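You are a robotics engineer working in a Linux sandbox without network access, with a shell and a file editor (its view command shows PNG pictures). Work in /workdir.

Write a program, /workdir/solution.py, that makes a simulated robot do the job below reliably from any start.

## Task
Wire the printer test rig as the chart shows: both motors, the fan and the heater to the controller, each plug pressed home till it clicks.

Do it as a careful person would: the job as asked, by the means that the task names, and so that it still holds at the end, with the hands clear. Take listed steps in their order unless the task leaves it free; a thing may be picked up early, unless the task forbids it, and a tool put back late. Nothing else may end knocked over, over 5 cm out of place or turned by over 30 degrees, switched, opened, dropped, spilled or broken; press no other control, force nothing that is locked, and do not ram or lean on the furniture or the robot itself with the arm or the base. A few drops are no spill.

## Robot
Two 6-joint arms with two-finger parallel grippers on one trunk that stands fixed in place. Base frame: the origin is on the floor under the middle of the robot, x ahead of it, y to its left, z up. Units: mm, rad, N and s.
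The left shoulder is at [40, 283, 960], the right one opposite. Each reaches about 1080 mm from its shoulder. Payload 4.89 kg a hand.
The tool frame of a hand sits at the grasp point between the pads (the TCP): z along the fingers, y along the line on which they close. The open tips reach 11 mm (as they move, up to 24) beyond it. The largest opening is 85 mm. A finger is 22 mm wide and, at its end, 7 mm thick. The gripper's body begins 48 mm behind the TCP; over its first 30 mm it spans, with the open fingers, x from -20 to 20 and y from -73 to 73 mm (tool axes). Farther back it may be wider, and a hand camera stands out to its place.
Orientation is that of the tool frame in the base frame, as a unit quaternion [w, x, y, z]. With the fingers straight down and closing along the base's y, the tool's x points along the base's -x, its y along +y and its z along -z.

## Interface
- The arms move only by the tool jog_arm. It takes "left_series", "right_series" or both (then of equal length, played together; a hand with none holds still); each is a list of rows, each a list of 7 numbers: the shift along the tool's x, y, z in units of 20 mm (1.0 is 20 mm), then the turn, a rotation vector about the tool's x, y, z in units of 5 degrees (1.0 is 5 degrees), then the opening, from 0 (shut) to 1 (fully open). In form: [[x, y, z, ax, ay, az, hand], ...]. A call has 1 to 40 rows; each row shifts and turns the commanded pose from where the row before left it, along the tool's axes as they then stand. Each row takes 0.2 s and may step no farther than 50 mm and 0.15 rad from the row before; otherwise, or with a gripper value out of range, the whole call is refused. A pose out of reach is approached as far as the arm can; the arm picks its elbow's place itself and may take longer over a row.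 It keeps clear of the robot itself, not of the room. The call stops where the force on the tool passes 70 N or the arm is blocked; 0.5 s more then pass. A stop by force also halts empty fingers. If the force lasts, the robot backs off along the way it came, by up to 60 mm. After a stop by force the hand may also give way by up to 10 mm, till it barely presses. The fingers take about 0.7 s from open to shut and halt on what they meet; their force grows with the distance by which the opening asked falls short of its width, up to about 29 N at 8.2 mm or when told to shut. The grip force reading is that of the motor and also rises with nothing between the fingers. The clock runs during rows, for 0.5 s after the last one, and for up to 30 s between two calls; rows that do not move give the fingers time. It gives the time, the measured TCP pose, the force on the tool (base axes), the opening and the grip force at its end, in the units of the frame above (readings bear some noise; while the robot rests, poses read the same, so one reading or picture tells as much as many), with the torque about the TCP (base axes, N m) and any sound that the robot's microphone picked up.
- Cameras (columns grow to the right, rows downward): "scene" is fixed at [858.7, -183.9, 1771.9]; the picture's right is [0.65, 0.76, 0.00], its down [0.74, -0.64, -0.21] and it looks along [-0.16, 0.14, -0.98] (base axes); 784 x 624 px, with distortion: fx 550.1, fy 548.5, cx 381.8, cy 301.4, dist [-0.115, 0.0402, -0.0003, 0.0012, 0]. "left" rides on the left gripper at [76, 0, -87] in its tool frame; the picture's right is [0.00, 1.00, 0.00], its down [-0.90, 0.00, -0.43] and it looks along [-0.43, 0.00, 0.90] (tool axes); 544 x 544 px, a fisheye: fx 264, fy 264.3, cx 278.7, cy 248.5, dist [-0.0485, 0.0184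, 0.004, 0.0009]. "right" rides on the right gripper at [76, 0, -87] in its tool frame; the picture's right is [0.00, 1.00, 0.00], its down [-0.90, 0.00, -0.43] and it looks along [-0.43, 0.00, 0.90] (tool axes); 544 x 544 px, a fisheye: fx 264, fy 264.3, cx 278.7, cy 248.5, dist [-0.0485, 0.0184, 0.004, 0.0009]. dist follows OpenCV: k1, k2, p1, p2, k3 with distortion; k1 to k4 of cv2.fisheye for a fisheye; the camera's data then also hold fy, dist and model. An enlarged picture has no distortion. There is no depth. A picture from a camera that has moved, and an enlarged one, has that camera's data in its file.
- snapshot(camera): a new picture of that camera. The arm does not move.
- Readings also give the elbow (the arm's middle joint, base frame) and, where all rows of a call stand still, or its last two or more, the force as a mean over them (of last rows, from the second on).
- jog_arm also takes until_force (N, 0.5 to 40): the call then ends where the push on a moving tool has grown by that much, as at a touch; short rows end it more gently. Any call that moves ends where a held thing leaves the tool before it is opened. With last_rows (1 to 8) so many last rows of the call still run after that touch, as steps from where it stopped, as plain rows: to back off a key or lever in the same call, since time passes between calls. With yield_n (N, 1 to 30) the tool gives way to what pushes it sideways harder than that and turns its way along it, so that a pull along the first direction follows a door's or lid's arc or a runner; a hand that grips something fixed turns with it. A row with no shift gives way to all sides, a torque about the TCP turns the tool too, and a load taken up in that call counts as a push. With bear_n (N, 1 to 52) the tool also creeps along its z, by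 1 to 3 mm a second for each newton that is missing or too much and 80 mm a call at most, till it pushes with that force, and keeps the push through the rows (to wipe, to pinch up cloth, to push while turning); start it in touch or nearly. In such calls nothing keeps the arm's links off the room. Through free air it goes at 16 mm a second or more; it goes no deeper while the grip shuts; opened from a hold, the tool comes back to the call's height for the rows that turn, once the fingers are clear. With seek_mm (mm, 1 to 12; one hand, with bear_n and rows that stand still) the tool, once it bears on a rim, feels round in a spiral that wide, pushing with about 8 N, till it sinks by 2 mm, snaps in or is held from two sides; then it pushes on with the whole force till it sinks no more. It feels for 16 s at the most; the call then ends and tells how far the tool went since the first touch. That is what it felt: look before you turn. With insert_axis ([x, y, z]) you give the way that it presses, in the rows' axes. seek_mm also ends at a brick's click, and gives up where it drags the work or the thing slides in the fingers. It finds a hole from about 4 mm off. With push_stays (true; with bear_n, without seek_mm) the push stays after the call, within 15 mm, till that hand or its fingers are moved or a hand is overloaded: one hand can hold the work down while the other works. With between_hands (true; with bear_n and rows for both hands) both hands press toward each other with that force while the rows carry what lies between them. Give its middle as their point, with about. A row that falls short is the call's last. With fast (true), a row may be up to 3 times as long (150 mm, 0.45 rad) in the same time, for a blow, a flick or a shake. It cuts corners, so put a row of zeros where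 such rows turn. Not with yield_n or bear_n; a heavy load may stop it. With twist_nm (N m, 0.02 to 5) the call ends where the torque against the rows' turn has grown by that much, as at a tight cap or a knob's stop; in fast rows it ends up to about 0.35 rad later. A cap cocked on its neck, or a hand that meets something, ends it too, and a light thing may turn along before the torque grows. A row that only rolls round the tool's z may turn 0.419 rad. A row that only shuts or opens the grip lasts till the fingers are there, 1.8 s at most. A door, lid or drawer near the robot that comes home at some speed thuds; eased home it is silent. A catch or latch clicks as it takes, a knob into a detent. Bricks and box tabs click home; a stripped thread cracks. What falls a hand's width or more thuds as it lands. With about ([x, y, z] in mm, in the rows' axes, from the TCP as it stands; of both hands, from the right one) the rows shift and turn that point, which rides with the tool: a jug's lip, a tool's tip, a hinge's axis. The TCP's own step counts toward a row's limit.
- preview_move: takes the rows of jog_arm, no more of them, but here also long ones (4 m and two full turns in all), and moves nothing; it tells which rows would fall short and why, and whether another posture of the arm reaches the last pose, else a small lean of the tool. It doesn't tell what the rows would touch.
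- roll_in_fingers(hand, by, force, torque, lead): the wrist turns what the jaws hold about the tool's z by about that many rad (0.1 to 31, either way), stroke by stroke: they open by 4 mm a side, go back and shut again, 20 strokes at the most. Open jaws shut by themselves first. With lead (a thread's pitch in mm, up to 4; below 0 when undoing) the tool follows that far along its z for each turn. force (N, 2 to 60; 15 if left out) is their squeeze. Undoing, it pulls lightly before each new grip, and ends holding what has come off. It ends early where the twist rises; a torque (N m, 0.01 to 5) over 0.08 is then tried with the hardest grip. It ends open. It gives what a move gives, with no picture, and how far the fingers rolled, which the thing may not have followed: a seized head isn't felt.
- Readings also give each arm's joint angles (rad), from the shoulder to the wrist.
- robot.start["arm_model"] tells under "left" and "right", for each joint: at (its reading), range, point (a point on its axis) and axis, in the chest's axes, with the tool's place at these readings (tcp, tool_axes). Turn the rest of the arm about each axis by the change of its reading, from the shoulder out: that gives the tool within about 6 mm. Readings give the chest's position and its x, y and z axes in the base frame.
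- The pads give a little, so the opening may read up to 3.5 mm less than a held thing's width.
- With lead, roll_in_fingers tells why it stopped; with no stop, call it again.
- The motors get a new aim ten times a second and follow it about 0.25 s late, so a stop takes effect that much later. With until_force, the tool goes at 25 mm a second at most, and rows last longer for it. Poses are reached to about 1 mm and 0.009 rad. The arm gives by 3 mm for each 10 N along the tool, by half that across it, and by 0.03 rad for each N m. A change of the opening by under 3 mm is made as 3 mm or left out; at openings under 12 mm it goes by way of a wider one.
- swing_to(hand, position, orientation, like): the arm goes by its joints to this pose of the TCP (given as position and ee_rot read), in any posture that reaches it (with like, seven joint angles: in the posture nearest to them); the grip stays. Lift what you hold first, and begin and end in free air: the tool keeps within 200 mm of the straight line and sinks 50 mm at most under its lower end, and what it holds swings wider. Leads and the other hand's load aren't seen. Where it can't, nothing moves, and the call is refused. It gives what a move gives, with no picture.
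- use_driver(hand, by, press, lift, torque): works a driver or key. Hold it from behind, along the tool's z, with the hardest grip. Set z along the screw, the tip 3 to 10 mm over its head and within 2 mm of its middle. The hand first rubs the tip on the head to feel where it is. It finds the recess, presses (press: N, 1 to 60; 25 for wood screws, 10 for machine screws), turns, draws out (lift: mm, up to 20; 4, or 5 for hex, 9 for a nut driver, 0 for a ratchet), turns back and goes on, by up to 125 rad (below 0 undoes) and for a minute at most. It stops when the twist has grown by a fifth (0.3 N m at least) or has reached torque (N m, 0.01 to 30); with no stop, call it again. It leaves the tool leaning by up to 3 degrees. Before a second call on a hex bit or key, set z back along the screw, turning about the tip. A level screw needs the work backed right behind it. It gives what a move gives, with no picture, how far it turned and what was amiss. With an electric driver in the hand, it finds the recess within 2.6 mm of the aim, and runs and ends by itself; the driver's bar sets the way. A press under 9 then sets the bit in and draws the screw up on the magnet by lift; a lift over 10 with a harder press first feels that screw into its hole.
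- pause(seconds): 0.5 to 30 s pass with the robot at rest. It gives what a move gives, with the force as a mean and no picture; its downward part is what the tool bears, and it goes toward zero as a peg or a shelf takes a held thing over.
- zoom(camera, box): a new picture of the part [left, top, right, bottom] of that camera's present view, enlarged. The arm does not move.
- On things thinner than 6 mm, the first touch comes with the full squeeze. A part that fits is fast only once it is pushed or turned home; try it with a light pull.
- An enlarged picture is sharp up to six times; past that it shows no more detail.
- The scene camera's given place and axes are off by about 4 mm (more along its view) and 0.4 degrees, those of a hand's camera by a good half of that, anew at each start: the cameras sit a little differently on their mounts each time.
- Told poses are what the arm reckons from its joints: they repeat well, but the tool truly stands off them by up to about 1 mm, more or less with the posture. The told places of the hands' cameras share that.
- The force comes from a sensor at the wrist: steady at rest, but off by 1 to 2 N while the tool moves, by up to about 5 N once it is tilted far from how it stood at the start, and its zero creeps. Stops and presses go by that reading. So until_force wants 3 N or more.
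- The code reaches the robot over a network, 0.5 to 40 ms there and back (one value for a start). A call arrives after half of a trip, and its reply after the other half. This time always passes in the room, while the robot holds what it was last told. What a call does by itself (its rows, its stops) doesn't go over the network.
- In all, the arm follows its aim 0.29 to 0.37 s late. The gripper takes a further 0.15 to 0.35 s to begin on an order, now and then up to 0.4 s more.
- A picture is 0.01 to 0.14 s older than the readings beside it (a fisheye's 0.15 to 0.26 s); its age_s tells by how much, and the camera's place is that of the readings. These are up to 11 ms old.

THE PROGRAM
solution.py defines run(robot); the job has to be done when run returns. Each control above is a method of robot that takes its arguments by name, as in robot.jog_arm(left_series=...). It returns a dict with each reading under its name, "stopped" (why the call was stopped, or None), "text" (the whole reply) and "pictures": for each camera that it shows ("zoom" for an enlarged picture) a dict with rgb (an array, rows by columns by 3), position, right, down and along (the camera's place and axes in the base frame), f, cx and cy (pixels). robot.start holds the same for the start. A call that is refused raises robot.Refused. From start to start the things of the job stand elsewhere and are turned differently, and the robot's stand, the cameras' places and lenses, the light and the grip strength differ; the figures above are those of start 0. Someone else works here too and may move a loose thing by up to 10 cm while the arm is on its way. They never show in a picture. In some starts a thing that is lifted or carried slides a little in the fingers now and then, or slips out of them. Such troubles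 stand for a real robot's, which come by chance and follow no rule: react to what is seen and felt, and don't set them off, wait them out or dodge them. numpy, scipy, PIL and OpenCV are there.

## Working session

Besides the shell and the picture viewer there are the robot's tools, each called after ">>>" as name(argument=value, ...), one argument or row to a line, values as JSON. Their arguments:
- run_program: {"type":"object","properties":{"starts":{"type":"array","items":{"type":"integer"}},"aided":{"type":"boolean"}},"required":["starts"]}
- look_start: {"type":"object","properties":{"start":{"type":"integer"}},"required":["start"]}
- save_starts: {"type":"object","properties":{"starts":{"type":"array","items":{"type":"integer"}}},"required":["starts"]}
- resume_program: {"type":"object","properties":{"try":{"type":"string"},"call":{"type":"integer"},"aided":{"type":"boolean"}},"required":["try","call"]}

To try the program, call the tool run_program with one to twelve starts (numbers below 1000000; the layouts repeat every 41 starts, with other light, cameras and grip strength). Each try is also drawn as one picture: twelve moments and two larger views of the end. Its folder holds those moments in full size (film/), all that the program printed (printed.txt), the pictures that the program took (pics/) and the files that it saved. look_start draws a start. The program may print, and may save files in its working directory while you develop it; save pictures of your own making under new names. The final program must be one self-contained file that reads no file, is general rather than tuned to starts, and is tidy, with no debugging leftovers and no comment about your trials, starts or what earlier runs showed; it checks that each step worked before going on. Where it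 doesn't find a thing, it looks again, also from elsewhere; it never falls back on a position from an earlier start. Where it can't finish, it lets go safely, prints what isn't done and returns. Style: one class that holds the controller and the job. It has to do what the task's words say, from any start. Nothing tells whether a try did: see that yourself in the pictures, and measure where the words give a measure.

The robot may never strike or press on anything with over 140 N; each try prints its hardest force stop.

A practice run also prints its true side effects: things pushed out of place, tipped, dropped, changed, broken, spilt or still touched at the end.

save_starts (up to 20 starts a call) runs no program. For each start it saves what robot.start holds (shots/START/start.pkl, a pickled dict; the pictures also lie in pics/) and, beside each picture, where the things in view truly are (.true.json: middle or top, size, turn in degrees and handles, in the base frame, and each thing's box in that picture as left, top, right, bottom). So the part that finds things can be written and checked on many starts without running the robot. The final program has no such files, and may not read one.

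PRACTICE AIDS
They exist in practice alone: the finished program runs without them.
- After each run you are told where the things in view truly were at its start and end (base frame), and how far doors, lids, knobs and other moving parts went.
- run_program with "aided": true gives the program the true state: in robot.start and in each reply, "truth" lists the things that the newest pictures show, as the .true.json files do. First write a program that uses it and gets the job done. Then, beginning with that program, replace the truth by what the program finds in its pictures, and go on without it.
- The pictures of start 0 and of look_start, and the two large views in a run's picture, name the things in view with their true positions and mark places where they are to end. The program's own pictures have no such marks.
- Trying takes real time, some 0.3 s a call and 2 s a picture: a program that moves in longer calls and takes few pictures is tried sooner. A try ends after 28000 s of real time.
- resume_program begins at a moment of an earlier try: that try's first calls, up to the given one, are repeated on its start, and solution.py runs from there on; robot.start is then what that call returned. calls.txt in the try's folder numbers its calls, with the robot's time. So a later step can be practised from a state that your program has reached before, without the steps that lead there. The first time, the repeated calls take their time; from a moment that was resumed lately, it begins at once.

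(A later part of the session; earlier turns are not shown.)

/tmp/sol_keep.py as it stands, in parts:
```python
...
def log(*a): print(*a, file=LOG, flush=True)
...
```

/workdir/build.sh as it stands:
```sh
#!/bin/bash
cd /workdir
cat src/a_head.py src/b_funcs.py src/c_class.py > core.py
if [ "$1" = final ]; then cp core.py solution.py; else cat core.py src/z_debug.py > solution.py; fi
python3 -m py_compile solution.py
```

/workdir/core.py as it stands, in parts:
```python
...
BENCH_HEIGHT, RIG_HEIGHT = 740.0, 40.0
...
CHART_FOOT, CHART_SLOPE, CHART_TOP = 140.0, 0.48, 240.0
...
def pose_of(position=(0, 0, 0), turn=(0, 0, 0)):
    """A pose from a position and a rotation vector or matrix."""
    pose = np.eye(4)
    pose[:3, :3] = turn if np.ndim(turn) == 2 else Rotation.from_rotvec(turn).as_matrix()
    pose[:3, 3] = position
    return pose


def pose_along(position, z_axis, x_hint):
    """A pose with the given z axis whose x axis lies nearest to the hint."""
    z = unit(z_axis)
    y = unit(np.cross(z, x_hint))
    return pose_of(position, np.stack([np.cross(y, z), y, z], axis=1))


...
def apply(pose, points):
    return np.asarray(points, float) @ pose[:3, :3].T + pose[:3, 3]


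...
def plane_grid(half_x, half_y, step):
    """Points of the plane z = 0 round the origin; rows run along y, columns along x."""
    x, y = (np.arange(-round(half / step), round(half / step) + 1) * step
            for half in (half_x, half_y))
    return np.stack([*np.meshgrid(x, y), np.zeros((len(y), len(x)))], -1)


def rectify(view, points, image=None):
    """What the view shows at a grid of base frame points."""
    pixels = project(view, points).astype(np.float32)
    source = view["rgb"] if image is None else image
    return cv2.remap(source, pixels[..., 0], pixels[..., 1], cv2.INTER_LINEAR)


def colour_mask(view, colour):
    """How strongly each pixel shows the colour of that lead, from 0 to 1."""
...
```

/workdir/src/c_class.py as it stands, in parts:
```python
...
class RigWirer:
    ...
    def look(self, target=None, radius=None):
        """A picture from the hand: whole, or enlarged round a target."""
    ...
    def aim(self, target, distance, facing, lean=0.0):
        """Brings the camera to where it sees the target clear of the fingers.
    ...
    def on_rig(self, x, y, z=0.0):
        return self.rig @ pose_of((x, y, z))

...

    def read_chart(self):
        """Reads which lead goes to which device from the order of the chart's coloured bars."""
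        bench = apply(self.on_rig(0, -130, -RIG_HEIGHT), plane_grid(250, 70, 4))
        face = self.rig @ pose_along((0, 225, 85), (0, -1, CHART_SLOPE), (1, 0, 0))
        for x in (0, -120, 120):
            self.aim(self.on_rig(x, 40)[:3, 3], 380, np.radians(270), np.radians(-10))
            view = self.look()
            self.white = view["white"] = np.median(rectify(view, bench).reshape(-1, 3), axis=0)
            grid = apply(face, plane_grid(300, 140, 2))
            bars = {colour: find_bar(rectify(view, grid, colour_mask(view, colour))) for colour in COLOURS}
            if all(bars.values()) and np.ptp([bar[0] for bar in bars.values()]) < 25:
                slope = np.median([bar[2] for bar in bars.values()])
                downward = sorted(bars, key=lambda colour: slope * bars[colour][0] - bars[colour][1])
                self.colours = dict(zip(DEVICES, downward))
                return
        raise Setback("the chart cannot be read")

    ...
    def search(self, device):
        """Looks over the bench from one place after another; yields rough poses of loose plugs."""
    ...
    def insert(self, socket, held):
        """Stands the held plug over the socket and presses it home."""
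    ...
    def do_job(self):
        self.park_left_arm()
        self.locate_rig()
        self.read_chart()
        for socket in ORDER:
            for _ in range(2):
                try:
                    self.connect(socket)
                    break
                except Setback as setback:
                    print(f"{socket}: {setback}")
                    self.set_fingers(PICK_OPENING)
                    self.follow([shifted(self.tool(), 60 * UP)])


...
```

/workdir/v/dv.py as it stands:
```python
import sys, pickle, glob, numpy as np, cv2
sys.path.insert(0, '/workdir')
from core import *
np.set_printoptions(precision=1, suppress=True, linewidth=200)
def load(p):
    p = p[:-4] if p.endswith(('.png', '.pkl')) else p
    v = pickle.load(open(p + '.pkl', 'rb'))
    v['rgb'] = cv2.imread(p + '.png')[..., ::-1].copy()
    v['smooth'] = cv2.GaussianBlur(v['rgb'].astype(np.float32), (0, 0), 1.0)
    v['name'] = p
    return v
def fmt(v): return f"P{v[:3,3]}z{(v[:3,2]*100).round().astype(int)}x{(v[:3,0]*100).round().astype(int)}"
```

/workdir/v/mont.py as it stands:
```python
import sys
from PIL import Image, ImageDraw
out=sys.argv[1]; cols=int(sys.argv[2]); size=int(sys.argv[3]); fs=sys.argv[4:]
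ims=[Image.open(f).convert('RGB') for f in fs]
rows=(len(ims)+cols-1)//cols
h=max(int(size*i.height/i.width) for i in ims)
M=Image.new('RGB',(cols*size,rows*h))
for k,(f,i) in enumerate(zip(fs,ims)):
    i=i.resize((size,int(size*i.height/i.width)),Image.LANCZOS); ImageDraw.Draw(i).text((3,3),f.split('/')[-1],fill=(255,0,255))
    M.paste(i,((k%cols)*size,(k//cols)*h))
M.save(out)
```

```bash
cd /workdir && cat > /tmp/t3.py <<'E'
import sys; sys.path.insert(0,'/workdir/v')
from dv import *
ims=[]
for f in sorted(glob.glob('/workdir/runs/009_start10/d/*read_chart.png'))[:2]+sorted(glob.glob('/workdir/runs/009_start3/d/*read_chart.png')):
    v=load(f); rig=v['rig']
    bench = apply(rig@pose_of((0,-130,-40)), plane_grid(250, 70, 4))
    v['white']=np.median(rectify(v, bench).reshape(-1, 3), axis=0)
    face = rig @ pose_along((0, 225, 85), (0, -1, CHART_SLOPE), (1, 0, 0))
    grid = apply(face, plane_grid(300, 140, 2))
    m=rectify(v, grid, colour_mask(v, 'yellow')); im=rectify(v,grid)
    hsv=cv2.cvtColor((cv2.GaussianBlur(v['rgb'].astype(np.float32),(0,0),.8)/v['white']).astype(np.float32),cv2.COLOR_RGB2HSV)
    h=rectify(v,grid,hsv); print(h[29:38,190].round(2).tolist())
    ims.append(np.hstack([im[::-1,:,::-1],cv2.cvtColor((m[::-1]*255).astype(np.uint8),cv2.COLOR_GRAY2BGR)]))
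cv2.imwrite('/tmp/m.png',cv2.resize(np.vstack(ims),None,fx=2,fy=2))
E
python3 /tmp/t3.py
```

```text
[[245.60000610351562, 0.03999999910593033, 1.559999942779541], [134.3000030517578, 0.03999999910593033, 1.5299999713897705], [39.869998931884766, 0.12999999523162842, 1.4900000095367432], [45.0, 0.3100000023841858, 1.4299999475479126], [46.0, 0.4699999988079071, 1.3799999952316284], [46.209999084472656, 0.47999998927116394, 1.3799999952316284], [45.81999969482422, 0.3199999928474426, 1.4299999475479126], [42.9900016784668, 0.10999999940395355, 1.5], [256.69000244140625, 0.019999999552965164, 1.5199999809265137]]
[[245.97999572753906, 0.03999999910593033, 1.5199999809265137], [321.32000732421875, 0.019999999552965164, 1.4800000190734863], [56.720001220703125, 0.10000000149011612, 1.4700000286102295], [43.59000015258789, 0.2800000011920929, 1.409999966621399], [45.349998474121094, 0.44999998807907104, 1.340000033378601], [45.709999084472656, 0.49000000953674316, 1.3300000429153442], [45.099998474121094, 0.3499999940395355, 1.3799999952316284], [43.13999938964844, 0.1599999964237213, 1.4600000381469727], [27.559999465942383, 0.019999999552965164, 1.4800000190734863]]
[[47.369998931884766, 0.47999998927116394, 1.440000057220459], [47.22999954223633, 0.44999998807907104, 1.4500000476837158], [46.29999923706055, 0.25999999046325684, 1.5199999809265137], [93.66000366210938, 0.07999999821186066, 1.590000033378601], [237.91000366210938, 0.03999999910593033, 1.649999976158142], [233.07000732421875, 0.07999999821186066, 1.649999976158142], [234.8699951171875, 0.07999999821186066, 1.4700000286102295], [240.9499969482422, 0.05999999865889549, 1.190000057220459], [254.97999572753906, 0.05000000074505806, 0.9599999785423279]]
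```

View /tmp/m.png

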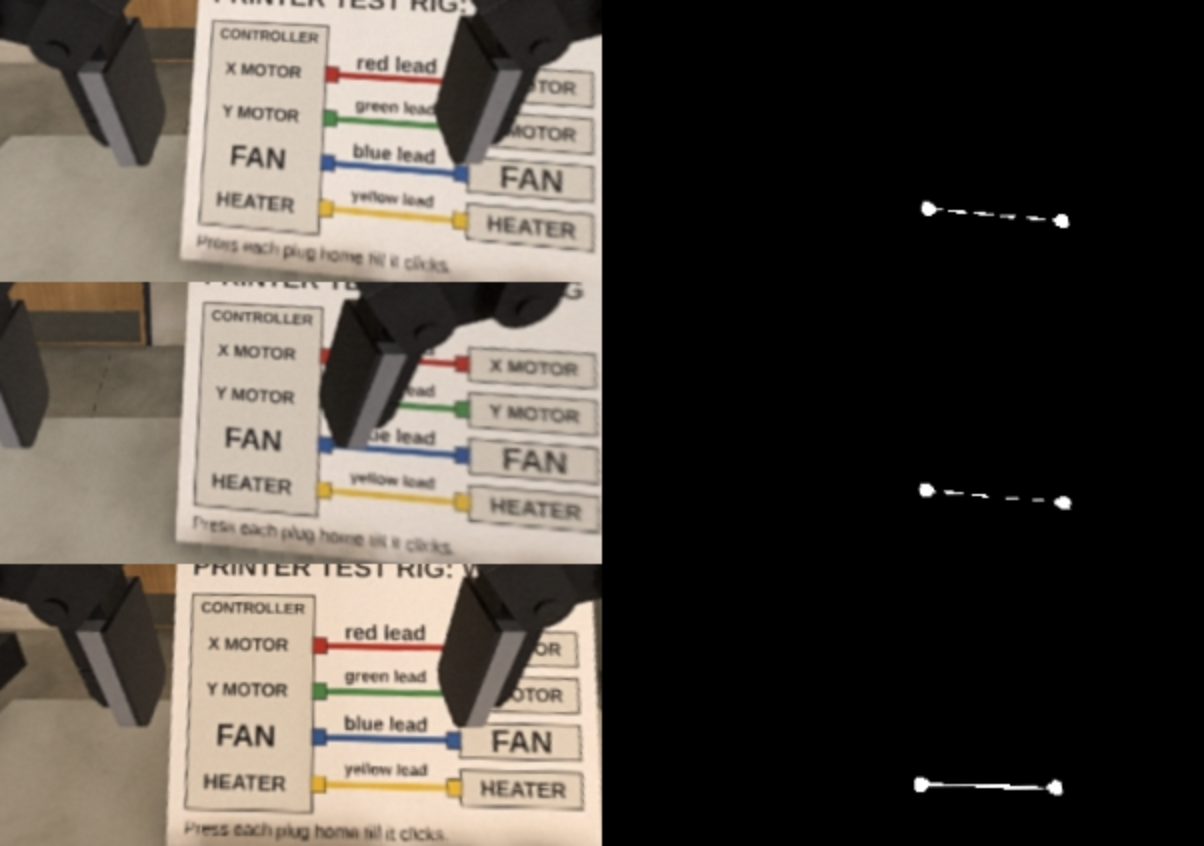

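```bash
cd /workdir && python3 - <<'E'
c=open('src/c_class.py').read()
i=c.index('    def read_chart(self):'); j=c.index('            bars = {colour')
c=c[:i]+'''    def balance_white(self):
        bench = self.on_rig(0, -150, -RIG_HEIGHT)
        self.aim(bench[:3, 3], 330, np.radians(270))
        self.white = np.median(rectify(self.look(), apply(bench, plane_grid(250, 70, 4))), axis=(0, 1))

    def read_chart(self):
        """Reads which lead goes to which device from the order of the chart's coloured bars."""
        face = self.rig @ pose_along((0, 225, 85), (0, -1, CHART_SLOPE), (1, 0, 0))
        grid = apply(face, plane_grid(300, 140, 2))
        for x in (20, 150, -110, 20):
            target = apply(face, (x, 20, 0))
            self.aim(target, 350, np.radians(270), np.radians(-25))
            view = self.look(target, 180)
'''+c[j:]
c=c.replace("        self.read_chart()\n","        self.balance_white()\n        self.read_chart()\n")
open('src/c_class.py','w').write(c)
E
./build.sh
```

```text
(no output)
```

>>> run_program(
  starts=[1,2,4,5,6,7,10,15],
  aided=true,
)

```text
start 1: the program ran to its end; ended at 404 s after 278 calls; force stops 0; side effects: none; picture: runs/012_start1/film.png
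truly, at the start (base frame, mm): red lead middle [461.0, -211.0, 743.0]; red plug middle [371.0, -269.0, 747.0], turned 26.0 degrees; red plug middle [347.0, -232.0, 747.0], turned 73.0 degrees; green lead middle [576.0, -178.0, 743.0]; green plug middle [469.0, -142.0, 747.0], turned -39.0 degrees; green plug middle [492.0, -104.0, 747.0], turned -20.0 degrees; blue lead middle [850.0, -268.0, 742.0]; blue plug middle [961.0, -273.0, 746.0], turned 147.0 degrees; blue plug middle [955.0, -230.0, 746.0], turned -166.0 degrees; yellow lead middle [836.0, -108.0, 742.0]; yellow plug middle [933.0, -163.0, 746.0], turned 178.0 degrees; yellow plug middle [947.0, -121.0, 746.0], turned 156.0 degrees; wiring chart middle [709.0, 233.0, 873.0], turned 2.0 degrees
truly, at the end (base frame, mm): red lead middle [546.0, -75.0, 819.0]; red plug middle [445.0, -18.0, 790.0], turned 1.0 degrees; red plug middle [620.0, -18.0, 790.0], turned 0.0 degrees; green lead middle [614.0, -73.0, 803.0]; green plug middle [530.0, -18.0, 790.0], turned 0.0 degrees; green plug middle [660.0, -18.0, 791.0], turned 0.0 degrees; blue lead middle [777.0, -33.0, 793.0]; blue plug middle [830.0, -18.0, 792.0], turned -150.0 degrees; blue plug middle [701.0, -18.0, 792.0], turned -119.0 degrees; yellow lead middle [822.0, -9.0, 816.0]; yellow plug middle [915.0, -18.0, 792.0], turned 150.0 degrees; yellow plug middle [739.0, -19.0, 795.0], turned -91.0 degrees; wiring chart middle [709.0, 233.0, 873.0], turned 2.0 degrees

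start 2: the program ran to its end; ended at 644 s after 395 calls; force stops 0; side effects: none; picture: runs/012_start2/film.png
truly, at the start (base frame, mm): red lead middle [366.0, -177.0, 743.0]; red plug middle [261.0, -136.0, 747.0], turned -32.0 degrees; red plug middle [285.0, -99.0, 747.0], turned -24.0 degrees; green lead middle [502.0, 1.0, 743.0]; green plug middle [405.0, -52.0, 747.0], turned 19.0 degrees; green plug middle [387.0, -12.0, 747.0], turned 46.0 degrees; blue lead middle [880.0, -94.0, 742.0]; blue plug middle [971.0, -157.0, 746.0], turned 147.0 degrees; blue plug middle [989.0, -119.0, 746.0], turned -44.0 degrees; yellow lead middle [885.0, -47.0, 744.0]; yellow plug middle [998.0, -32.0, 746.0], turned 22.0 degrees; yellow plug middle [978.0, 9.0, 746.0], turned 142.0 degrees; wiring chart middle [613.0, 334.0, 873.0], turned -1.0 degrees
truly, at the end (base frame, mm): red lead middle [500.0, 28.0, 814.0]; red plug middle [395.0, 82.0, 792.0], turned 0.0 degrees; red plug middle [570.0, 82.0, 790.0], turned -1.0 degrees; green lead middle [558.0, 31.0, 793.0]; green plug middle [480.0, 82.0, 791.0], turned 1.0 degrees; green plug middle [610.0, 82.0, 791.0], turned 0.0 degrees; blue lead middle [679.0, 55.0, 804.0]; blue plug middle [780.0, 82.0, 792.0], turned -149.0 degrees; blue plug middle [650.0, 82.0, 792.0], turned -89.0 degrees; yellow lead middle [782.0, 47.0, 801.0]; yellow plug middle [865.0, 81.0, 793.0], turned 39.0 degrees; yellow plug middle [690.0, 82.0, 792.0], turned -89.0 degrees; wiring chart middle [613.0, 334.0, 873.0], turned -1.0 degrees
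('Y motor', 'device'): the plug did not click
('X motor', 'device'): the plug has been moved
('heater', 'device'): the plug did not click

start 4: the program ran to its end; ended at 397 s after 278 calls; force stops 0; side effects: none; picture: runs/012_start4/film.png
truly, at the start (base frame, mm): red lead middle [494.0, -182.0, 743.0]; red plug middle [381.0, -176.0, 747.0], turned -15.0 degrees; red plug middle [392.0, -134.0, 747.0], turned -5.0 degrees; green lead middle [373.0, -85.0, 743.0]; green plug middle [264.0, -52.0, 747.0], turned -36.0 degrees; green plug middle [286.0, -14.0, 747.0], turned -21.0 degrees; blue lead middle [852.0, -114.0, 742.0]; blue plug middle [950.0, -168.0, 746.0], turned 121.0 degrees; blue plug middle [963.0, -126.0, 746.0], turned 168.0 degrees; yellow lead middle [761.0, -38.0, 742.0]; yellow plug middle [867.0, -74.0, 746.0], turned -171.0 degrees; yellow plug middle [872.0, -30.0, 746.0], turned 167.0 degrees; wiring chart middle [631.0, 336.0, 873.0], turned 3.0 degrees
truly, at the end (base frame, mm): red lead middle [500.0, 26.0, 822.0]; red plug middle [395.0, 82.0, 791.0], turned 0.0 degrees; red plug middle [570.0, 82.0, 791.0], turned -1.0 degrees; green lead middle [566.0, 34.0, 793.0]; green plug middle [480.0, 82.0, 790.0], turned 0.0 degrees; green plug middle [610.0, 82.0, 791.0], turned 0.0 degrees; blue lead middle [684.0, 52.0, 800.0]; blue plug middle [780.0, 82.0, 792.0], turned -150.0 degrees; blue plug middle [650.0, 82.0, 792.0], turned -90.0 degrees; yellow lead middle [753.0, 60.0, 802.0]; yellow plug middle [865.0, 82.0, 792.0], turned -149.0 degrees; yellow plug middle [690.0, 82.0, 792.0], turned -90.0 degrees; wiring chart middle [631.0, 336.0, 873.0], turned 3.0 degrees

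start 5: the program ran to its end; ended at 500 s after 335 calls; force stops 0; side effects: none; picture: runs/012_start5/film.png
truly, at the start (base frame, mm): red lead middle [427.0, -252.0, 743.0]; red plug middle [316.0, -229.0, 747.0], turned -23.0 degrees; red plug middle [333.0, -189.0, 747.0], turned -14.0 degrees; green lead middle [375.0, -96.0, 743.0]; green plug middle [262.0, -96.0, 747.0], turned -18.0 degrees; green plug middle [271.0, -53.0, 747.0], turned -1.0 degrees; blue lead middle [719.0, -212.0, 742.0]; blue plug middle [823.0, -251.0, 746.0], turned 128.0 degrees; blue plug middle [831.0, -208.0, 746.0], turned 175.0 degrees; yellow lead middle [809.0, -101.0, 742.0]; yellow plug middle [908.0, -148.0, 746.0], turned -176.0 degrees; yellow plug middle [921.0, -106.0, 746.0], turned 154.0 degrees; wiring chart middle [632.0, 242.0, 873.0], turned -2.0 degrees
truly, at the end (base frame, mm): red lead middle [499.0, -73.0, 817.0]; red plug middle [396.0, -18.0, 792.0], turned 1.0 degrees; red plug middle [570.0, -18.0, 791.0], turned 0.0 degrees; green lead middle [632.0, -63.0, 778.0]; green plug middle [526.0, -52.0, 769.0], turned 63.0 degrees; green plug middle [610.0, -18.0, 790.0], turned 0.0 degrees; blue lead middle [779.0, -86.0, 782.0]; blue plug middle [694.0, -199.0, 746.0], turned -46.0 degrees; blue plug middle [780.0, -18.0, 792.0], turned 121.0 degrees; yellow lead middle [775.0, -41.0, 804.0]; yellow plug middle [865.0, -18.0, 792.0], turned -121.0 degrees; yellow plug middle [690.0, -18.0, 792.0], turned -90.0 degrees; wiring chart middle [632.0, 242.0, 873.0], turned -2.0 degrees
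('Y motor', 'device'): the plug did not click
('Y motor', 'device'): no loose plug of that lead can be gripped
('fan', 'controller'): the plug did not click
('fan', 'controller'): the plug has been moved

start 6: the program ran to its end; ended at 570 s after 360 calls; force stops 0; side effects: none; picture: runs/012_start6/film.png
truly, at the start (base frame, mm): red lead middle [583.0, -127.0, 743.0]; red plug middle [484.0, -180.0, 747.0], turned 16.0 degrees; red plug middle [471.0, -138.0, 747.0], turned 25.0 degrees; green lead middle [455.0, 21.0, 743.0]; green plug middle [364.0, -3.0, 747.0], turned 13.0 degrees; green plug middle [342.0, 35.0, 747.0], turned 70.0 degrees; blue lead middle [810.0, -175.0, 742.0]; blue plug middle [920.0, -194.0, 746.0], turned 139.0 degrees; blue plug middle [919.0, -150.0, 746.0], turned -174.0 degrees; yellow lead middle [791.0, -97.0, 742.0]; yellow plug middle [895.0, -58.0, 746.0], turned -132.0 degrees; yellow plug middle [872.0, -21.0, 746.0], turned -154.0 degrees; wiring chart middle [717.0, 328.0, 873.0], turned 1.0 degrees
truly, at the end (base frame, mm): red lead middle [611.0, 20.0, 786.0]; red plug middle [478.0, 52.0, 790.0], turned 44.0 degrees; red plug middle [621.0, 82.0, 791.0], turned 0.0 degrees; green lead middle [605.0, 30.0, 788.0]; green plug middle [531.0, 82.0, 791.0], turned 0.0 degrees; green plug middle [660.0, 82.0, 790.0], turned 0.0 degrees; blue lead middle [744.0, 53.0, 795.0]; blue plug middle [830.0, 82.0, 792.0], turned -150.0 degrees; blue plug middle [699.0, 82.0, 792.0], turned -62.0 degrees; yellow lead middle [833.0, 63.0, 797.0]; yellow plug middle [915.0, 82.0, 792.0], turned -100.0 degrees; yellow plug middle [740.0, 82.0, 792.0], turned -118.0 degrees; wiring chart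 middle [717.0, 328.0, 873.0], turned 1.0 degrees
('X motor', 'controller'): the plug did not click
('X motor', 'device'): the plug did not click
('X motor', 'device'): the plug did not click

start 7: the program ran to its end; ended at 419 s after 279 calls; force stops 0; side effects: none; picture: runs/012_start7/film.png
truly, at the start (base frame, mm): red lead middle [518.0, -13.0, 744.0]; red plug middle [405.0, -25.0, 747.0], turned 25.0 degrees; red plug middle [409.0, 19.0, 748.0], turned -5.0 degrees; green lead middle [430.0, 51.0, 743.0]; green plug middle [318.0, 65.0, 747.0], turned -44.0 degrees; green plug middle [331.0, 107.0, 747.0], turned -7.0 degrees; blue lead middle [758.0, 23.0, 742.0]; blue plug middle [860.0, -22.0, 746.0], turned 126.0 degrees; blue plug middle [870.0, 21.0, 746.0], turned -118.0 degrees; yellow lead middle [892.0, 35.0, 742.0]; yellow plug middle [993.0, -20.0, 746.0], turned 129.0 degrees; yellow plug middle [990.0, 24.0, 746.0], turned -128.0 degrees; wiring chart middle [568.0, 457.0, 873.0], turned -1.0 degrees
truly, at the end (base frame, mm): red lead middle [550.0, 126.0, 823.0]; red plug middle [445.0, 182.0, 790.0], turned 0.0 degrees; red plug middle [620.0, 182.0, 791.0], turned 0.0 degrees; green lead middle [618.0, 135.0, 793.0]; green plug middle [530.0, 182.0, 790.0], turned 0.0 degrees; green plug middle [660.0, 182.0, 791.0], turned 0.0 degrees; blue lead middle [731.0, 155.0, 803.0]; blue plug middle [830.0, 183.0, 793.0], turned -148.0 degrees; blue plug middle [700.0, 183.0, 793.0], turned -89.0 degrees; yellow lead middle [813.0, 176.0, 821.0]; yellow plug middle [915.0, 181.0, 792.0], turned -163.0 degrees; yellow plug middle [740.0, 182.0, 792.0], turned -89.0 degrees

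start 10: the program ran to its end; ended at 860 s after 441 calls; force stops 0; side effects: none; picture: runs/012_start10/film.png
truly, at the start (base frame, mm): red lead middle [478.0, -34.0, 743.0]; red plug middle [369.0, -63.0, 747.0], turned 3.0 degrees; red plug middle [366.0, -19.0, 747.0], turned 12.0 degrees; green lead middle [591.0, 97.0, 743.0]; green plug middle [503.0, 33.0, 747.0], turned 28.0 degrees; green plug middle [479.0, 70.0, 747.0], turned 68.0 degrees; blue lead middle [843.0, 2.0, 742.0]; blue plug middle [943.0, -47.0, 746.0], turned 124.0 degrees; blue plug middle [954.0, -4.0, 746.0], turned 171.0 degrees; yellow lead middle [923.0, 110.0, 743.0]; yellow plug middle [1007.0, 126.0, 746.0], turned -13.0 degrees; yellow plug middle [1014.0, 169.0, 746.0], turned -102.0 degrees; wiring chart middle [773.0, 440.0, 873.0], turned -6.0 degrees
truly, at the end (base frame, mm): red lead middle [551.0, 128.0, 816.0]; red plug middle [445.0, 182.0, 790.0], turned 1.0 degrees; red plug middle [620.0, 182.0, 790.0], turned 0.0 degrees; green lead middle [614.0, 134.0, 794.0]; green plug middle [531.0, 182.0, 791.0], turned 0.0 degrees; green plug middle [660.0, 182.0, 790.0], turned 0.0 degrees; blue lead middle [730.0, 155.0, 805.0]; blue plug middle [830.0, 182.0, 792.0], turned -149.0 degrees; blue plug middle [700.0, 182.0, 792.0], turned -89.0 degrees; yellow lead middle [923.0, 110.0, 743.0]; yellow plug middle [1007.0, 126.0, 746.0], turned -13.0 degrees; yellow plug middle [1014.0, 169.0, 746.0], turned -102.0 degrees; wiring chart middle [773.0, 440.0, 873.0], turned -6.0 degrees
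('heater', 'controller'): no loose plug of that lead can be gripped
('heater', 'controller'): no loose plug of that lead can be gripped
('heater', 'device'): no loose plug of that lead can be gripped
('heater', 'device'): no loose plug of that lead can be gripped

start 15: the program ran to its end; ended at 790 s after 482 calls; force stops 0; side effects: none; picture: runs/012_start15/film.png
truly, at the start (base frame, mm): red lead middle [359.0, -1.0, 743.0]; red plug middle [249.0, -27.0, 747.0], turned 5.0 degrees; red plug middle [248.0, 17.0, 747.0], turned 9.0 degrees; green lead middle [343.0, 32.0, 746.0]; green plug middle [272.0, 62.0, 747.0], turned 128.0 degrees; green plug middle [264.0, 105.0, 747.0], turned 101.0 degrees; blue lead middle [787.0, -201.0, 742.0]; blue plug middle [896.0, -179.0, 746.0], turned -86.0 degrees; blue plug middle [879.0, -138.0, 746.0], turned -99.0 degrees; yellow lead middle [846.0, -58.0, 742.0]; yellow plug middle [956.0, -72.0, 746.0], turned -160.0 degrees; yellow plug middle [953.0, -28.0, 746.0], turned 179.0 degrees; wiring chart middle [678.0, 341.0, 873.0], turned -3.0 degrees
truly, at the end (base frame, mm): red lead middle [512.0, 34.0, 810.0]; red plug middle [397.0, 82.0, 796.0], turned 0.0 degrees; red plug middle [570.0, 82.0, 791.0], turned 0.0 degrees; green lead middle [636.0, 41.0, 770.0]; green plug middle [610.0, 82.0, 790.0], turned 0.0 degrees; green plug middle [546.0, -11.0, 747.0], turned 50.0 degrees; blue lead middle [751.0, 72.0, 803.0]; blue plug middle [780.0, 82.0, 792.0], turned 31.0 degrees; blue plug middle [651.0, 82.0, 792.0], turned -91.0 degrees; yellow lead middle [658.0, 30.0, 787.0]; yellow plug middle [762.0, 25.0, 750.0], turned -115.0 degrees; yellow plug middle [690.0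, 82.0, 792.0], turned -62.0 degrees; wiring chart middle [678.0, 341.0, 873.0], turned -3.0 degrees
('Y motor', 'device'): no loose plug of that lead can be gripped
('Y motor', 'device'): no loose plug of that lead can be gripped
('X motor', 'device'): the plug did not click
('X motor', 'device'): the arm did not get through: None
('fan', 'device'): the plug did not click
('heater', 'controller'): the plug did not click
('heater', 'controller'): the plug did not click
('heater', 'device'): no loose plug of that lead can be gripped
('heater', 'device'): no loose plug of that lead can be gripped
```

```bash
cd /workdir; cat > v/ins.py <<'E'
import sys,re
# summary of each insertion attempt in a log
for d in sys.argv[1:]:
    print('==',d)
    L=open(d+'/log.txt').read().split('\n'); cur=None; out=[]
    for l in L:
        if l.startswith('> connect'):
            if cur: print(cur,' '.join(out))
            cur=l[10:]; out=[]
        m=re.search(r'truth in tool \w+ plug \[(.*?)\] (\S+) (\S+)',l)
        if m:
            v=[float(x) for x in m.group(1).split()]
            if abs(v[1])<15 and v[0]>-20: out.append(f"({v[0]:.0f},{v[2]:.0f}|{m.group(3)})")
        m=re.search(r'pic v(\d+)_check',l)
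        if m: out.append('v'+m.group(1))
        if 'seek_mm' in l: out.append('SEEK')
        if "'until_force': 24" in l: out.append('HARD')
        m=re.search(r'heard: (\w+)',l)
        if m: out.append(m.group(1).upper())
        if l.startswith('! connect'): out.append(l[18:])
        if 'leaves' in l or 'left the' in l or 'slip' in l: out.append('<'+l[90:200]+'>')
    print(cur,' '.join(out))
E
python3 v/ins.py runs/012_start{1,2,5,6,15}
```

```text
== runs/012_start1
[Y motor,controller] #29 v015 (-2,26|90) v016 (-3,27|0) v017 (-3,27|0) SNAP v018 (-2,27|0)
[X motor,controller] #60 v023 (-3,26|90) v024 (-3,26|1) v025 (-3,26|1) SNAP v026 (-3,27|0)
[Y motor,device] #91 v031 (-3,25|90) v032 (-4,25|0) v033 (-3,25|1) SNAP v034 (-3,26|0)
[X motor,device] #122 v039 (-3,26|90) v040 (-2,26|0) v041 (-3,26|0) SNAP v042 (-2,26|1)
[fan,controller] #153 v047 (-4,26|90) v048 (-3,25|2) v049 (-3,26|2) SNAP v050 (-3,25|2)
[fan,device] #185 v055 (-2,27|90) v056 (-3,26|1) v057 (-3,26|1) SNAP v058 (-3,26|2)
[heater,controller] #216 v063 (-2,27|90) v064 (-2,26|1) v065 (-2,26|1) SNAP v066 (-2,25|1)
[heater,device] #247 v071 (-4,27|91) v072 (-5,25|1) v073 (-5,25|1) SNAP v074 (-4,26|1)
== runs/012_start2
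[Y motor,controller] #29 (-18,50|90) v015 (1,27|90) v016 (1,27|0) v017 (0,27|1) SNAP v018 (0,27|1)
[X motor,controller] #60 v023 (-2,27|90) v024 (-2,27|1) v025 (-2,26|0) SNAP v026 (-2,27|1)
[Y motor,device] #91 v031 (2,33|90) v032 (2,33|11) v033 (3,34|10) SEEK HARD v034 (-6,30|36) 'the plug did not click')
[Y motor,device] #124 (-12,55|53) v047 (-1,26|53) v048 (-1,26|1) v049 (-1,26|1) SNAP v050 (-2,25|1)
[X motor,device] #179 'the plug has been moved')
[X motor,device] #193 v059 (-3,26|90) v060 (-3,26|0) v061 (-3,26|1) SNAP v062 (-4,27|1)
[fan,controller] #224 v067 (-4,26|90) v068 (-5,26|0) v069 (-5,26|0) SNAP v070 (-5,26|1)
[fan,device] #255 v075 (-4,25|90) v076 (-5,26|1) v077 (-5,26|0) SNAP v078 (-5,26|0)
[heater,controller] #286 v083 (-4,24|90) v084 (-5,25|1) v085 (-5,24|0) SNAP v086 (-5,25|0)
[heater,device] #319 v091 (-3,26|90) v092 (-5,26|1) v093 (-4,26|0) SEEK HARD v094 (-7,24|7) 'the plug did not click')
[heater,device] #352 v103 (-4,26|91) v104 (-4,26|1) v105 (-4,25|1) SNAP v106 (-4,26|1)
== runs/012_start5
[Y motor,controller] #29 v015 (-3,26|90) v016 (-2,27|0) v017 (-2,27|0) SNAP v018 (-2,27|0)
[X motor,controller] #62 v023 (-2,26|90) v024 (-2,27|1) v025 (-2,27|1) SNAP v026 (-2,26|1)
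[Y motor,device] #93 v031 (-5,26|94) v032 (-6,26|2) v033 (-6,26|2) SEEK HARD v034 (-6,25|5) 'the plug did not click')
[Y motor,device] #126 'no loose plug of that lead can be gripped')
[X motor,device] #164 v051 (-3,27|91) v052 (-3,27|1) v053 (-3,26|1) SNAP v054 (-3,27|2)
[fan,controller] #195 v059 (-5,27|90) v060 (-5,27|0) v061 (-5,27|0) SEEK HARD v062 (-8,23|9) 'the plug did not click')
[fan,controller] #228 'the plug has been moved')
[fan,device] #242 v071 (-5,27|91) v072 (-5,27|2) v073 (-4,27|2) SNAP v074 (-4,27|0)
[heater,controller] #273 (-20,50|90) v079 (-1,27|90) v080 (-0,27|1) v081 (0,27|1) SNAP v082 (0,27|0)
[heater,device] #304 v087 (-4,25|89) v088 (-3,26|2) v089 (-3,26|2) SNAP v090 (-4,26|1)
== runs/012_start6
[Y motor,controller] #29 v015 (1,26|90) v016 (-0,26|0) v017 (-0,26|0) SNAP v018 (0,27|0)
[X motor,controller] #62 v023 (-3,26|90) v024 (-3,26|4) v025 (-2,26|5) SEEK HARD v026 (-2,26|4) 'the plug did not click')
[X motor,controller] #95 v031 (-3,26|90) v032 (-2,26|3) v033 (-4,24|9) (19,54|5) SEEK SNAP v034 (-9,17|3) (15,46|4)
[Y motor,device] #126 v039 (-1,27|90) v040 (-1,26|3) v041 (-2,27|3) SNAP v042 (-1,27|3)
[X motor,device] #157 v047 (-2,26|86) v048 (-3,26|1) v049 (-3,25|1) SEEK HARD v050 (-3,26|1) 'the plug did not click')
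[X motor,device] #190 v059 (-2,26|68) v060 (-3,26|1) v061 (-3,25|1) SEEK HARD v062 (-3,25|2) 'the plug did not click')
[fan,controller] #235 v067 (-4,25|90) v068 (-5,25|4) v069 (-5,26|4) SEEK SNAP v070 (-5,23|3)
[fan,device] #267 v075 (-4,25|90) v076 (-4,25|1) v077 (-4,26|0) SNAP v078 (-5,26|1)
[heater,controller] #298 v083 (-4,27|90) v084 (-4,27|1) v085 (-4,26|1) SNAP v086 (-4,26|1)
[heater,device] #329 v091 (-5,26|90) v092 (-5,26|1) v093 (-5,26|0) SNAP v094 (-4,26|2)
== runs/012_start15
[Y motor,controller] #29 v017 (0,27|90) v018 (0,27|0) v019 (0,27|1) SNAP v020 (0,27|0)
[X motor,controller] #68 v025 (-2,27|90) v026 (-2,26|2) v027 (-2,27|3) SNAP v028 (-3,27|2)
[Y motor,device] #99 'no loose plug of that lead can be gripped')
[Y motor,device] #137 'no loose plug of that lead can be gripped')
[X motor,device] #175 v057 (-2,27|90) v058 (-2,28|5) v059 (-2,27|8) SEEK HARD v060 (-1,27|7) 'the plug did not click')
[X motor,device] #208 'the arm did not get through: None')
[fan,controller] #217 v067 (-5,26|90) v068 (-5,26|1) v069 (-5,25|1) SNAP v070 (-5,26|2)
[fan,device] #248 v075 (-4,26|89) v076 (-4,26|0) v077 (-4,26|0) SEEK HARD v078 (-5,26|6) 'the plug did not click')
[fan,device] #281 v090 (-1,27|92) v091 (-0,27|2) v092 (-1,27|2) SNAP v093 (-1,27|0)
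[heater,controller] #333 v098 (-4,26|90) v099 (-4,26|0) v100 (-4,26|0) SEEK HARD v101 (-6,26|6) 'the plug did not click')
[heater,controller] #366 v108 (-3,27|90) v109 (-3,27|2) SNAP v110 (-3,26|1) (18,53|4) SEEK HARD v111 (-5,24|1) (5,47|1) 'the plug did not click')
[heater,device] #406 THUD 'no loose plug of that lead can be gripped')
[heater,device] #444 'no loose plug of that lead can be gripped')
```

```bash
cd /workdir/runs && python3 ../v/mont.py /tmp/m.png 4 390 012_start2/d/v033*.png 012_start2/d/v093*.png 012_start5/d/v033*.png 012_start5/d/v061*.png 012_start6/d/v025*.png 012_start6/d/v049*.png 012_start6/d/v061*.png 012_start15/d/v059*.png 012_start15/d/v077*.png 012_start15/d/v100*.png 012_start15/d/v109*.png 012_start1/d/v066*.png; for p in "2 093" "5 033" "5 061" "6 025" "6 049" "15 077"; do set -- $p; echo "== $p"; grep -A9 "pic v$2" 012_start$1/log.txt | grep -v "^[<>]" | cut -c1-260; done
```

```text
== 2 093
    pic v093_check_hold
      truth in tool yellow plug [-4.3  0.1 25.9] -149.0 0 [866.0, 82.0, 808.0]
    345 t536.6 P[865.4  63.6 820. ]z[  0  58 -82]x[  0 -82 -58] F [2.6 3.3 1.3] w 14.0 {'until_force': 7} stopped in row 6 (right hand): the force on the tool changed by as much as was asked; the commanded pose now l
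    346 t554.0 P[865.6  59.6 812.4]z[  0  60 -80]x[  0 -80 -60] F [-0.6  4.2  9.7] w 12.0 {'bear_n': 10, 'seek_mm': 5} the right tool went since the first touch: [0.1, -4.1, -5.1]
    347 t557.0 P[866.   59.5 812. ]z[ -1  60 -80]x[  0 -80 -60] F [0.4 2.4 5.2] w 12.0 {'until_force': 18} stopped in row 10 (right hand): the force on the tool changed by as much as was asked; the commanded pose now 
    348 t560.5 P[866.1  59.1 811.8]z[ -1  60 -80]x[  0 -80 -60] F [-0.1  1.9  5.2] w 12.0 {'until_force': 24} stopped in row 13 (right hand): the force on the tool changed by as much as was asked; the commanded pose now 
    pic v094_check_hold
      truth in tool yellow plug [-6.7 -0.2 23.7] -119.0 7 [866.0, 79.0, 797.0]
== 5 033
    pic v033_check_hold
      truth in tool green plug [-5.6 -0.1 26.3] 90.0 2 [481.0, -18.0, 811.0]
    119 t171.6 P[460.8 -17.5 821.8]z[ 57   0 -82]x[-82   0 -57] F [-1.3 -2.7  1. ] w 14.7 {'until_force': 7} stopped in row 9 (right hand): the force on the tool changed by as much as was asked; the commanded pose now l
    120 t184.4 P[457.5 -27.  820.5]z[ 58  -2 -81]x[-81   4 -58] F [ 3.5 -4.3  8.5] w 14.7 {'bear_n': 10, 'seek_mm': 5} the right tool went since the first touch: [-3.2, -9.6, -1.1]
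    121 t186.6 P[456.7 -27.  820.7]z[ 58  -2 -81]x[-81   4 -58] F [-0.3 -2.8  1.2] w 14.7 {'until_force': 18} stopped in row 8 (right hand): the force on the tool changed by as much as was asked; the commanded pose now l
    122 t189.2 P[455.2 -26.7 820.8]z[ 58  -3 -81]x[-81   4 -58] F [-0.7 -3.   2.3] w 14.7 {'until_force': 24} stopped in row 11 (right hand): the force on the tool changed by as much as was asked; the commanded pose now 
    pic v034_check_hold
      truth in tool green plug [-6.5 -0.4 25.2] 87.0 5 [475.0, -28.0, 804.0]
== 5 061
    pic v061_check_hold
      truth in tool green plug [ 5.8 39.7 40.2] 0.0 0 [610.0, -18.0, 790.0]
      truth in tool blue plug [-4.7 -0.2 26.7] -90.0 0 [650.0, -17.0, 807.0]
    221 t324.9 P[649.8 -36.4 819.2]z[  0  57 -82]x[  0 -82 -57] F [ 0.4 -1.3  2.4] w 14.1 {'until_force': 7} stopped in row 9 (right hand): the force on the tool changed by as much as was asked; the commanded pose now l
    222 t342.1 P[648.4 -40.6 813.5]z[  1  59 -81]x[  0 -81 -59] F [ 5.5  0.5 10.4] w 12.5 {'bear_n': 10, 'seek_mm': 5} the right tool went since the first touch: [-1.6, -4.2, -5.2]
    223 t344.7 P[649.  -40.5 812.3]z[  1  59 -81]x[  0 -81 -59] F [ 1.2 -0.3  0.3] w 12.0 {'until_force': 18} stopped in row 11 (right hand): the force on the tool changed by as much as was asked; the commanded pose now 
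    224 t347.4 P[649.7 -40.9 812. ]z[  1  60 -80]x[  1 -80 -60] F [ 0.3 -0.4  2.6] w 12.0 {'until_force': 24} stopped in row 11 (right hand): the force on the tool changed by as much as was asked; the commanded pose now 
    pic v062_check_hold
== 6 025
    pic v025_check_hold
      truth in tool red plug [-2.   0.5 26.3] 0.0 5 [620.0, 83.0, 808.0]
    88 t132.6 P[602.9  82.4 823. ]z[ 57   0 -82]x[-82   0 -57] F [ 1.6 -0.7  2.1] w 16.0 {'until_force': 7} stopped in row 8 (right hand): the force on the tool changed by as much as was asked; the commanded pose now l
    89 t137.1 P[604.5  81.4 815.6]z[ 58   0 -81]x[-81   1 -58] F [ 1.3 -0.9  1.8] w 16.0 {'bear_n': 10, 'seek_mm': 5} the right tool went since the first touch: [1.5, -1.0, -7.1] stopped in row 3 (right hand): it sank and bears again, or is held from two sides
    90 t139.9 P[604.2  81.7 814.8]z[ 59   0 -81]x[-81   0 -59] F [ 2.3 -1.4  1.5] w 16.0 {'until_force': 18} stopped in row 11 (right hand): the force on the tool changed by as much as was asked; the commanded pose now 
    91 t143.1 P[603.9  81.6 813. ]z[ 60   0 -80]x[-80   1 -60] F [-1.3 -2.5  1.3] w 16.0 {'until_force': 24} stopped in row 14 (right hand): the force on the tool changed by as much as was asked; the commanded pose now 
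    pic v026_check_hold
      truth in tool red plug [-2.4  0.4 25.5] 0.0 4 [621.0, 82.0, 794.0]
== 6 049
    pic v049_check_hold
      truth in tool red plug [-2.6  0.1 25.1] 91.0 1 [444.0, 82.0, 810.0]
    183 t270.0 P[427.6  81.9 822.7]z[ 58   0 -82]x[-82   0 -58] F [ 1.6 -0.8  2.1] w 15.2 {'until_force': 7} stopped in row 8 (right hand): the force on the tool changed by as much as was asked; the commanded pose now l
    184 t275.8 P[427.5  82.1 822.6]z[ 58  -1 -82]x[-82  -1 -58] F [ 2.3 -0.8  2.4] w 15.2 {'bear_n': 10, 'seek_mm': 5} the right tool went since the first touch: [0.1, 0.2, 0.0] stopped in row 3 (right hand): it sank and bears again, or is held from two sides;
    185 t278.2 P[427.3  81.9 822.4]z[ 58  -1 -82]x[-82  -1 -58] F [ 2.3 -0.8  2.7] w 15.2 {'until_force': 18} stopped in row 9 (right hand): the force on the tool changed by as much as was asked; the commanded pose now l
    186 t280.8 P[427.1  82.2 822.4]z[ 58  -2 -82]x[-82  -1 -58] F [ 0.7 -2.9  2.5] w 15.2 {'until_force': 24} stopped in row 10 (right hand): the force on the tool changed by as much as was asked; the commanded pose now 
    pic v050_check_hold
      truth in tool red plug [-2.6  0.4 25.6] 90.0 1 [444.0, 82.0, 803.0]
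== 15 077
    pic v077_check_hold
      truth in tool blue plug [-4.3  0.1 26.2] -150.0 0 [781.0, 82.0, 808.0]
    274 t416.9 P[780.4  63.4 821. ]z[  0  57 -82]x[  0 -82 -57] F [-1.3  0.5  1.1] w 14.0 {'until_force': 7} stopped in row 6 (right hand): the force on the tool changed by as much as was asked; the commanded pose now l
    275 t426.9 P[778.5  60.7 815.1]z[  2  60 -80]x[  2 -80 -59] F [ 0.9  1.2 -0.2] w 14.0 {'bear_n': 10, 'seek_mm': 5} the right tool went since the first touch: [-1.8, -2.9, -3.5] stopped in row 3 (right hand): it sank and bears again, or is held from two sid
    276 t429.6 P[778.8  60.5 814.9]z[  2  60 -80]x[  2 -80 -60] F [0.3 1.8 0.8] w 14.0 {'until_force': 18} stopped in row 11 (right hand): the force on the tool changed by as much as was asked; the commanded pose now 
    277 t432.9 P[779.8  60.  814.2]z[  1  61 -80]x[  2 -80 -61] F [1.1 1.9 1.3] w 14.0 {'until_force': 24} stopped in row 14 (right hand): the force on the tool changed by as much as was asked; the commanded pose now 
    pic v078_check_hold
      truth in tool blue plug [-5.4 -0.2 25.7] -145.0 6 [780.0, 80.0, 797.0]
```

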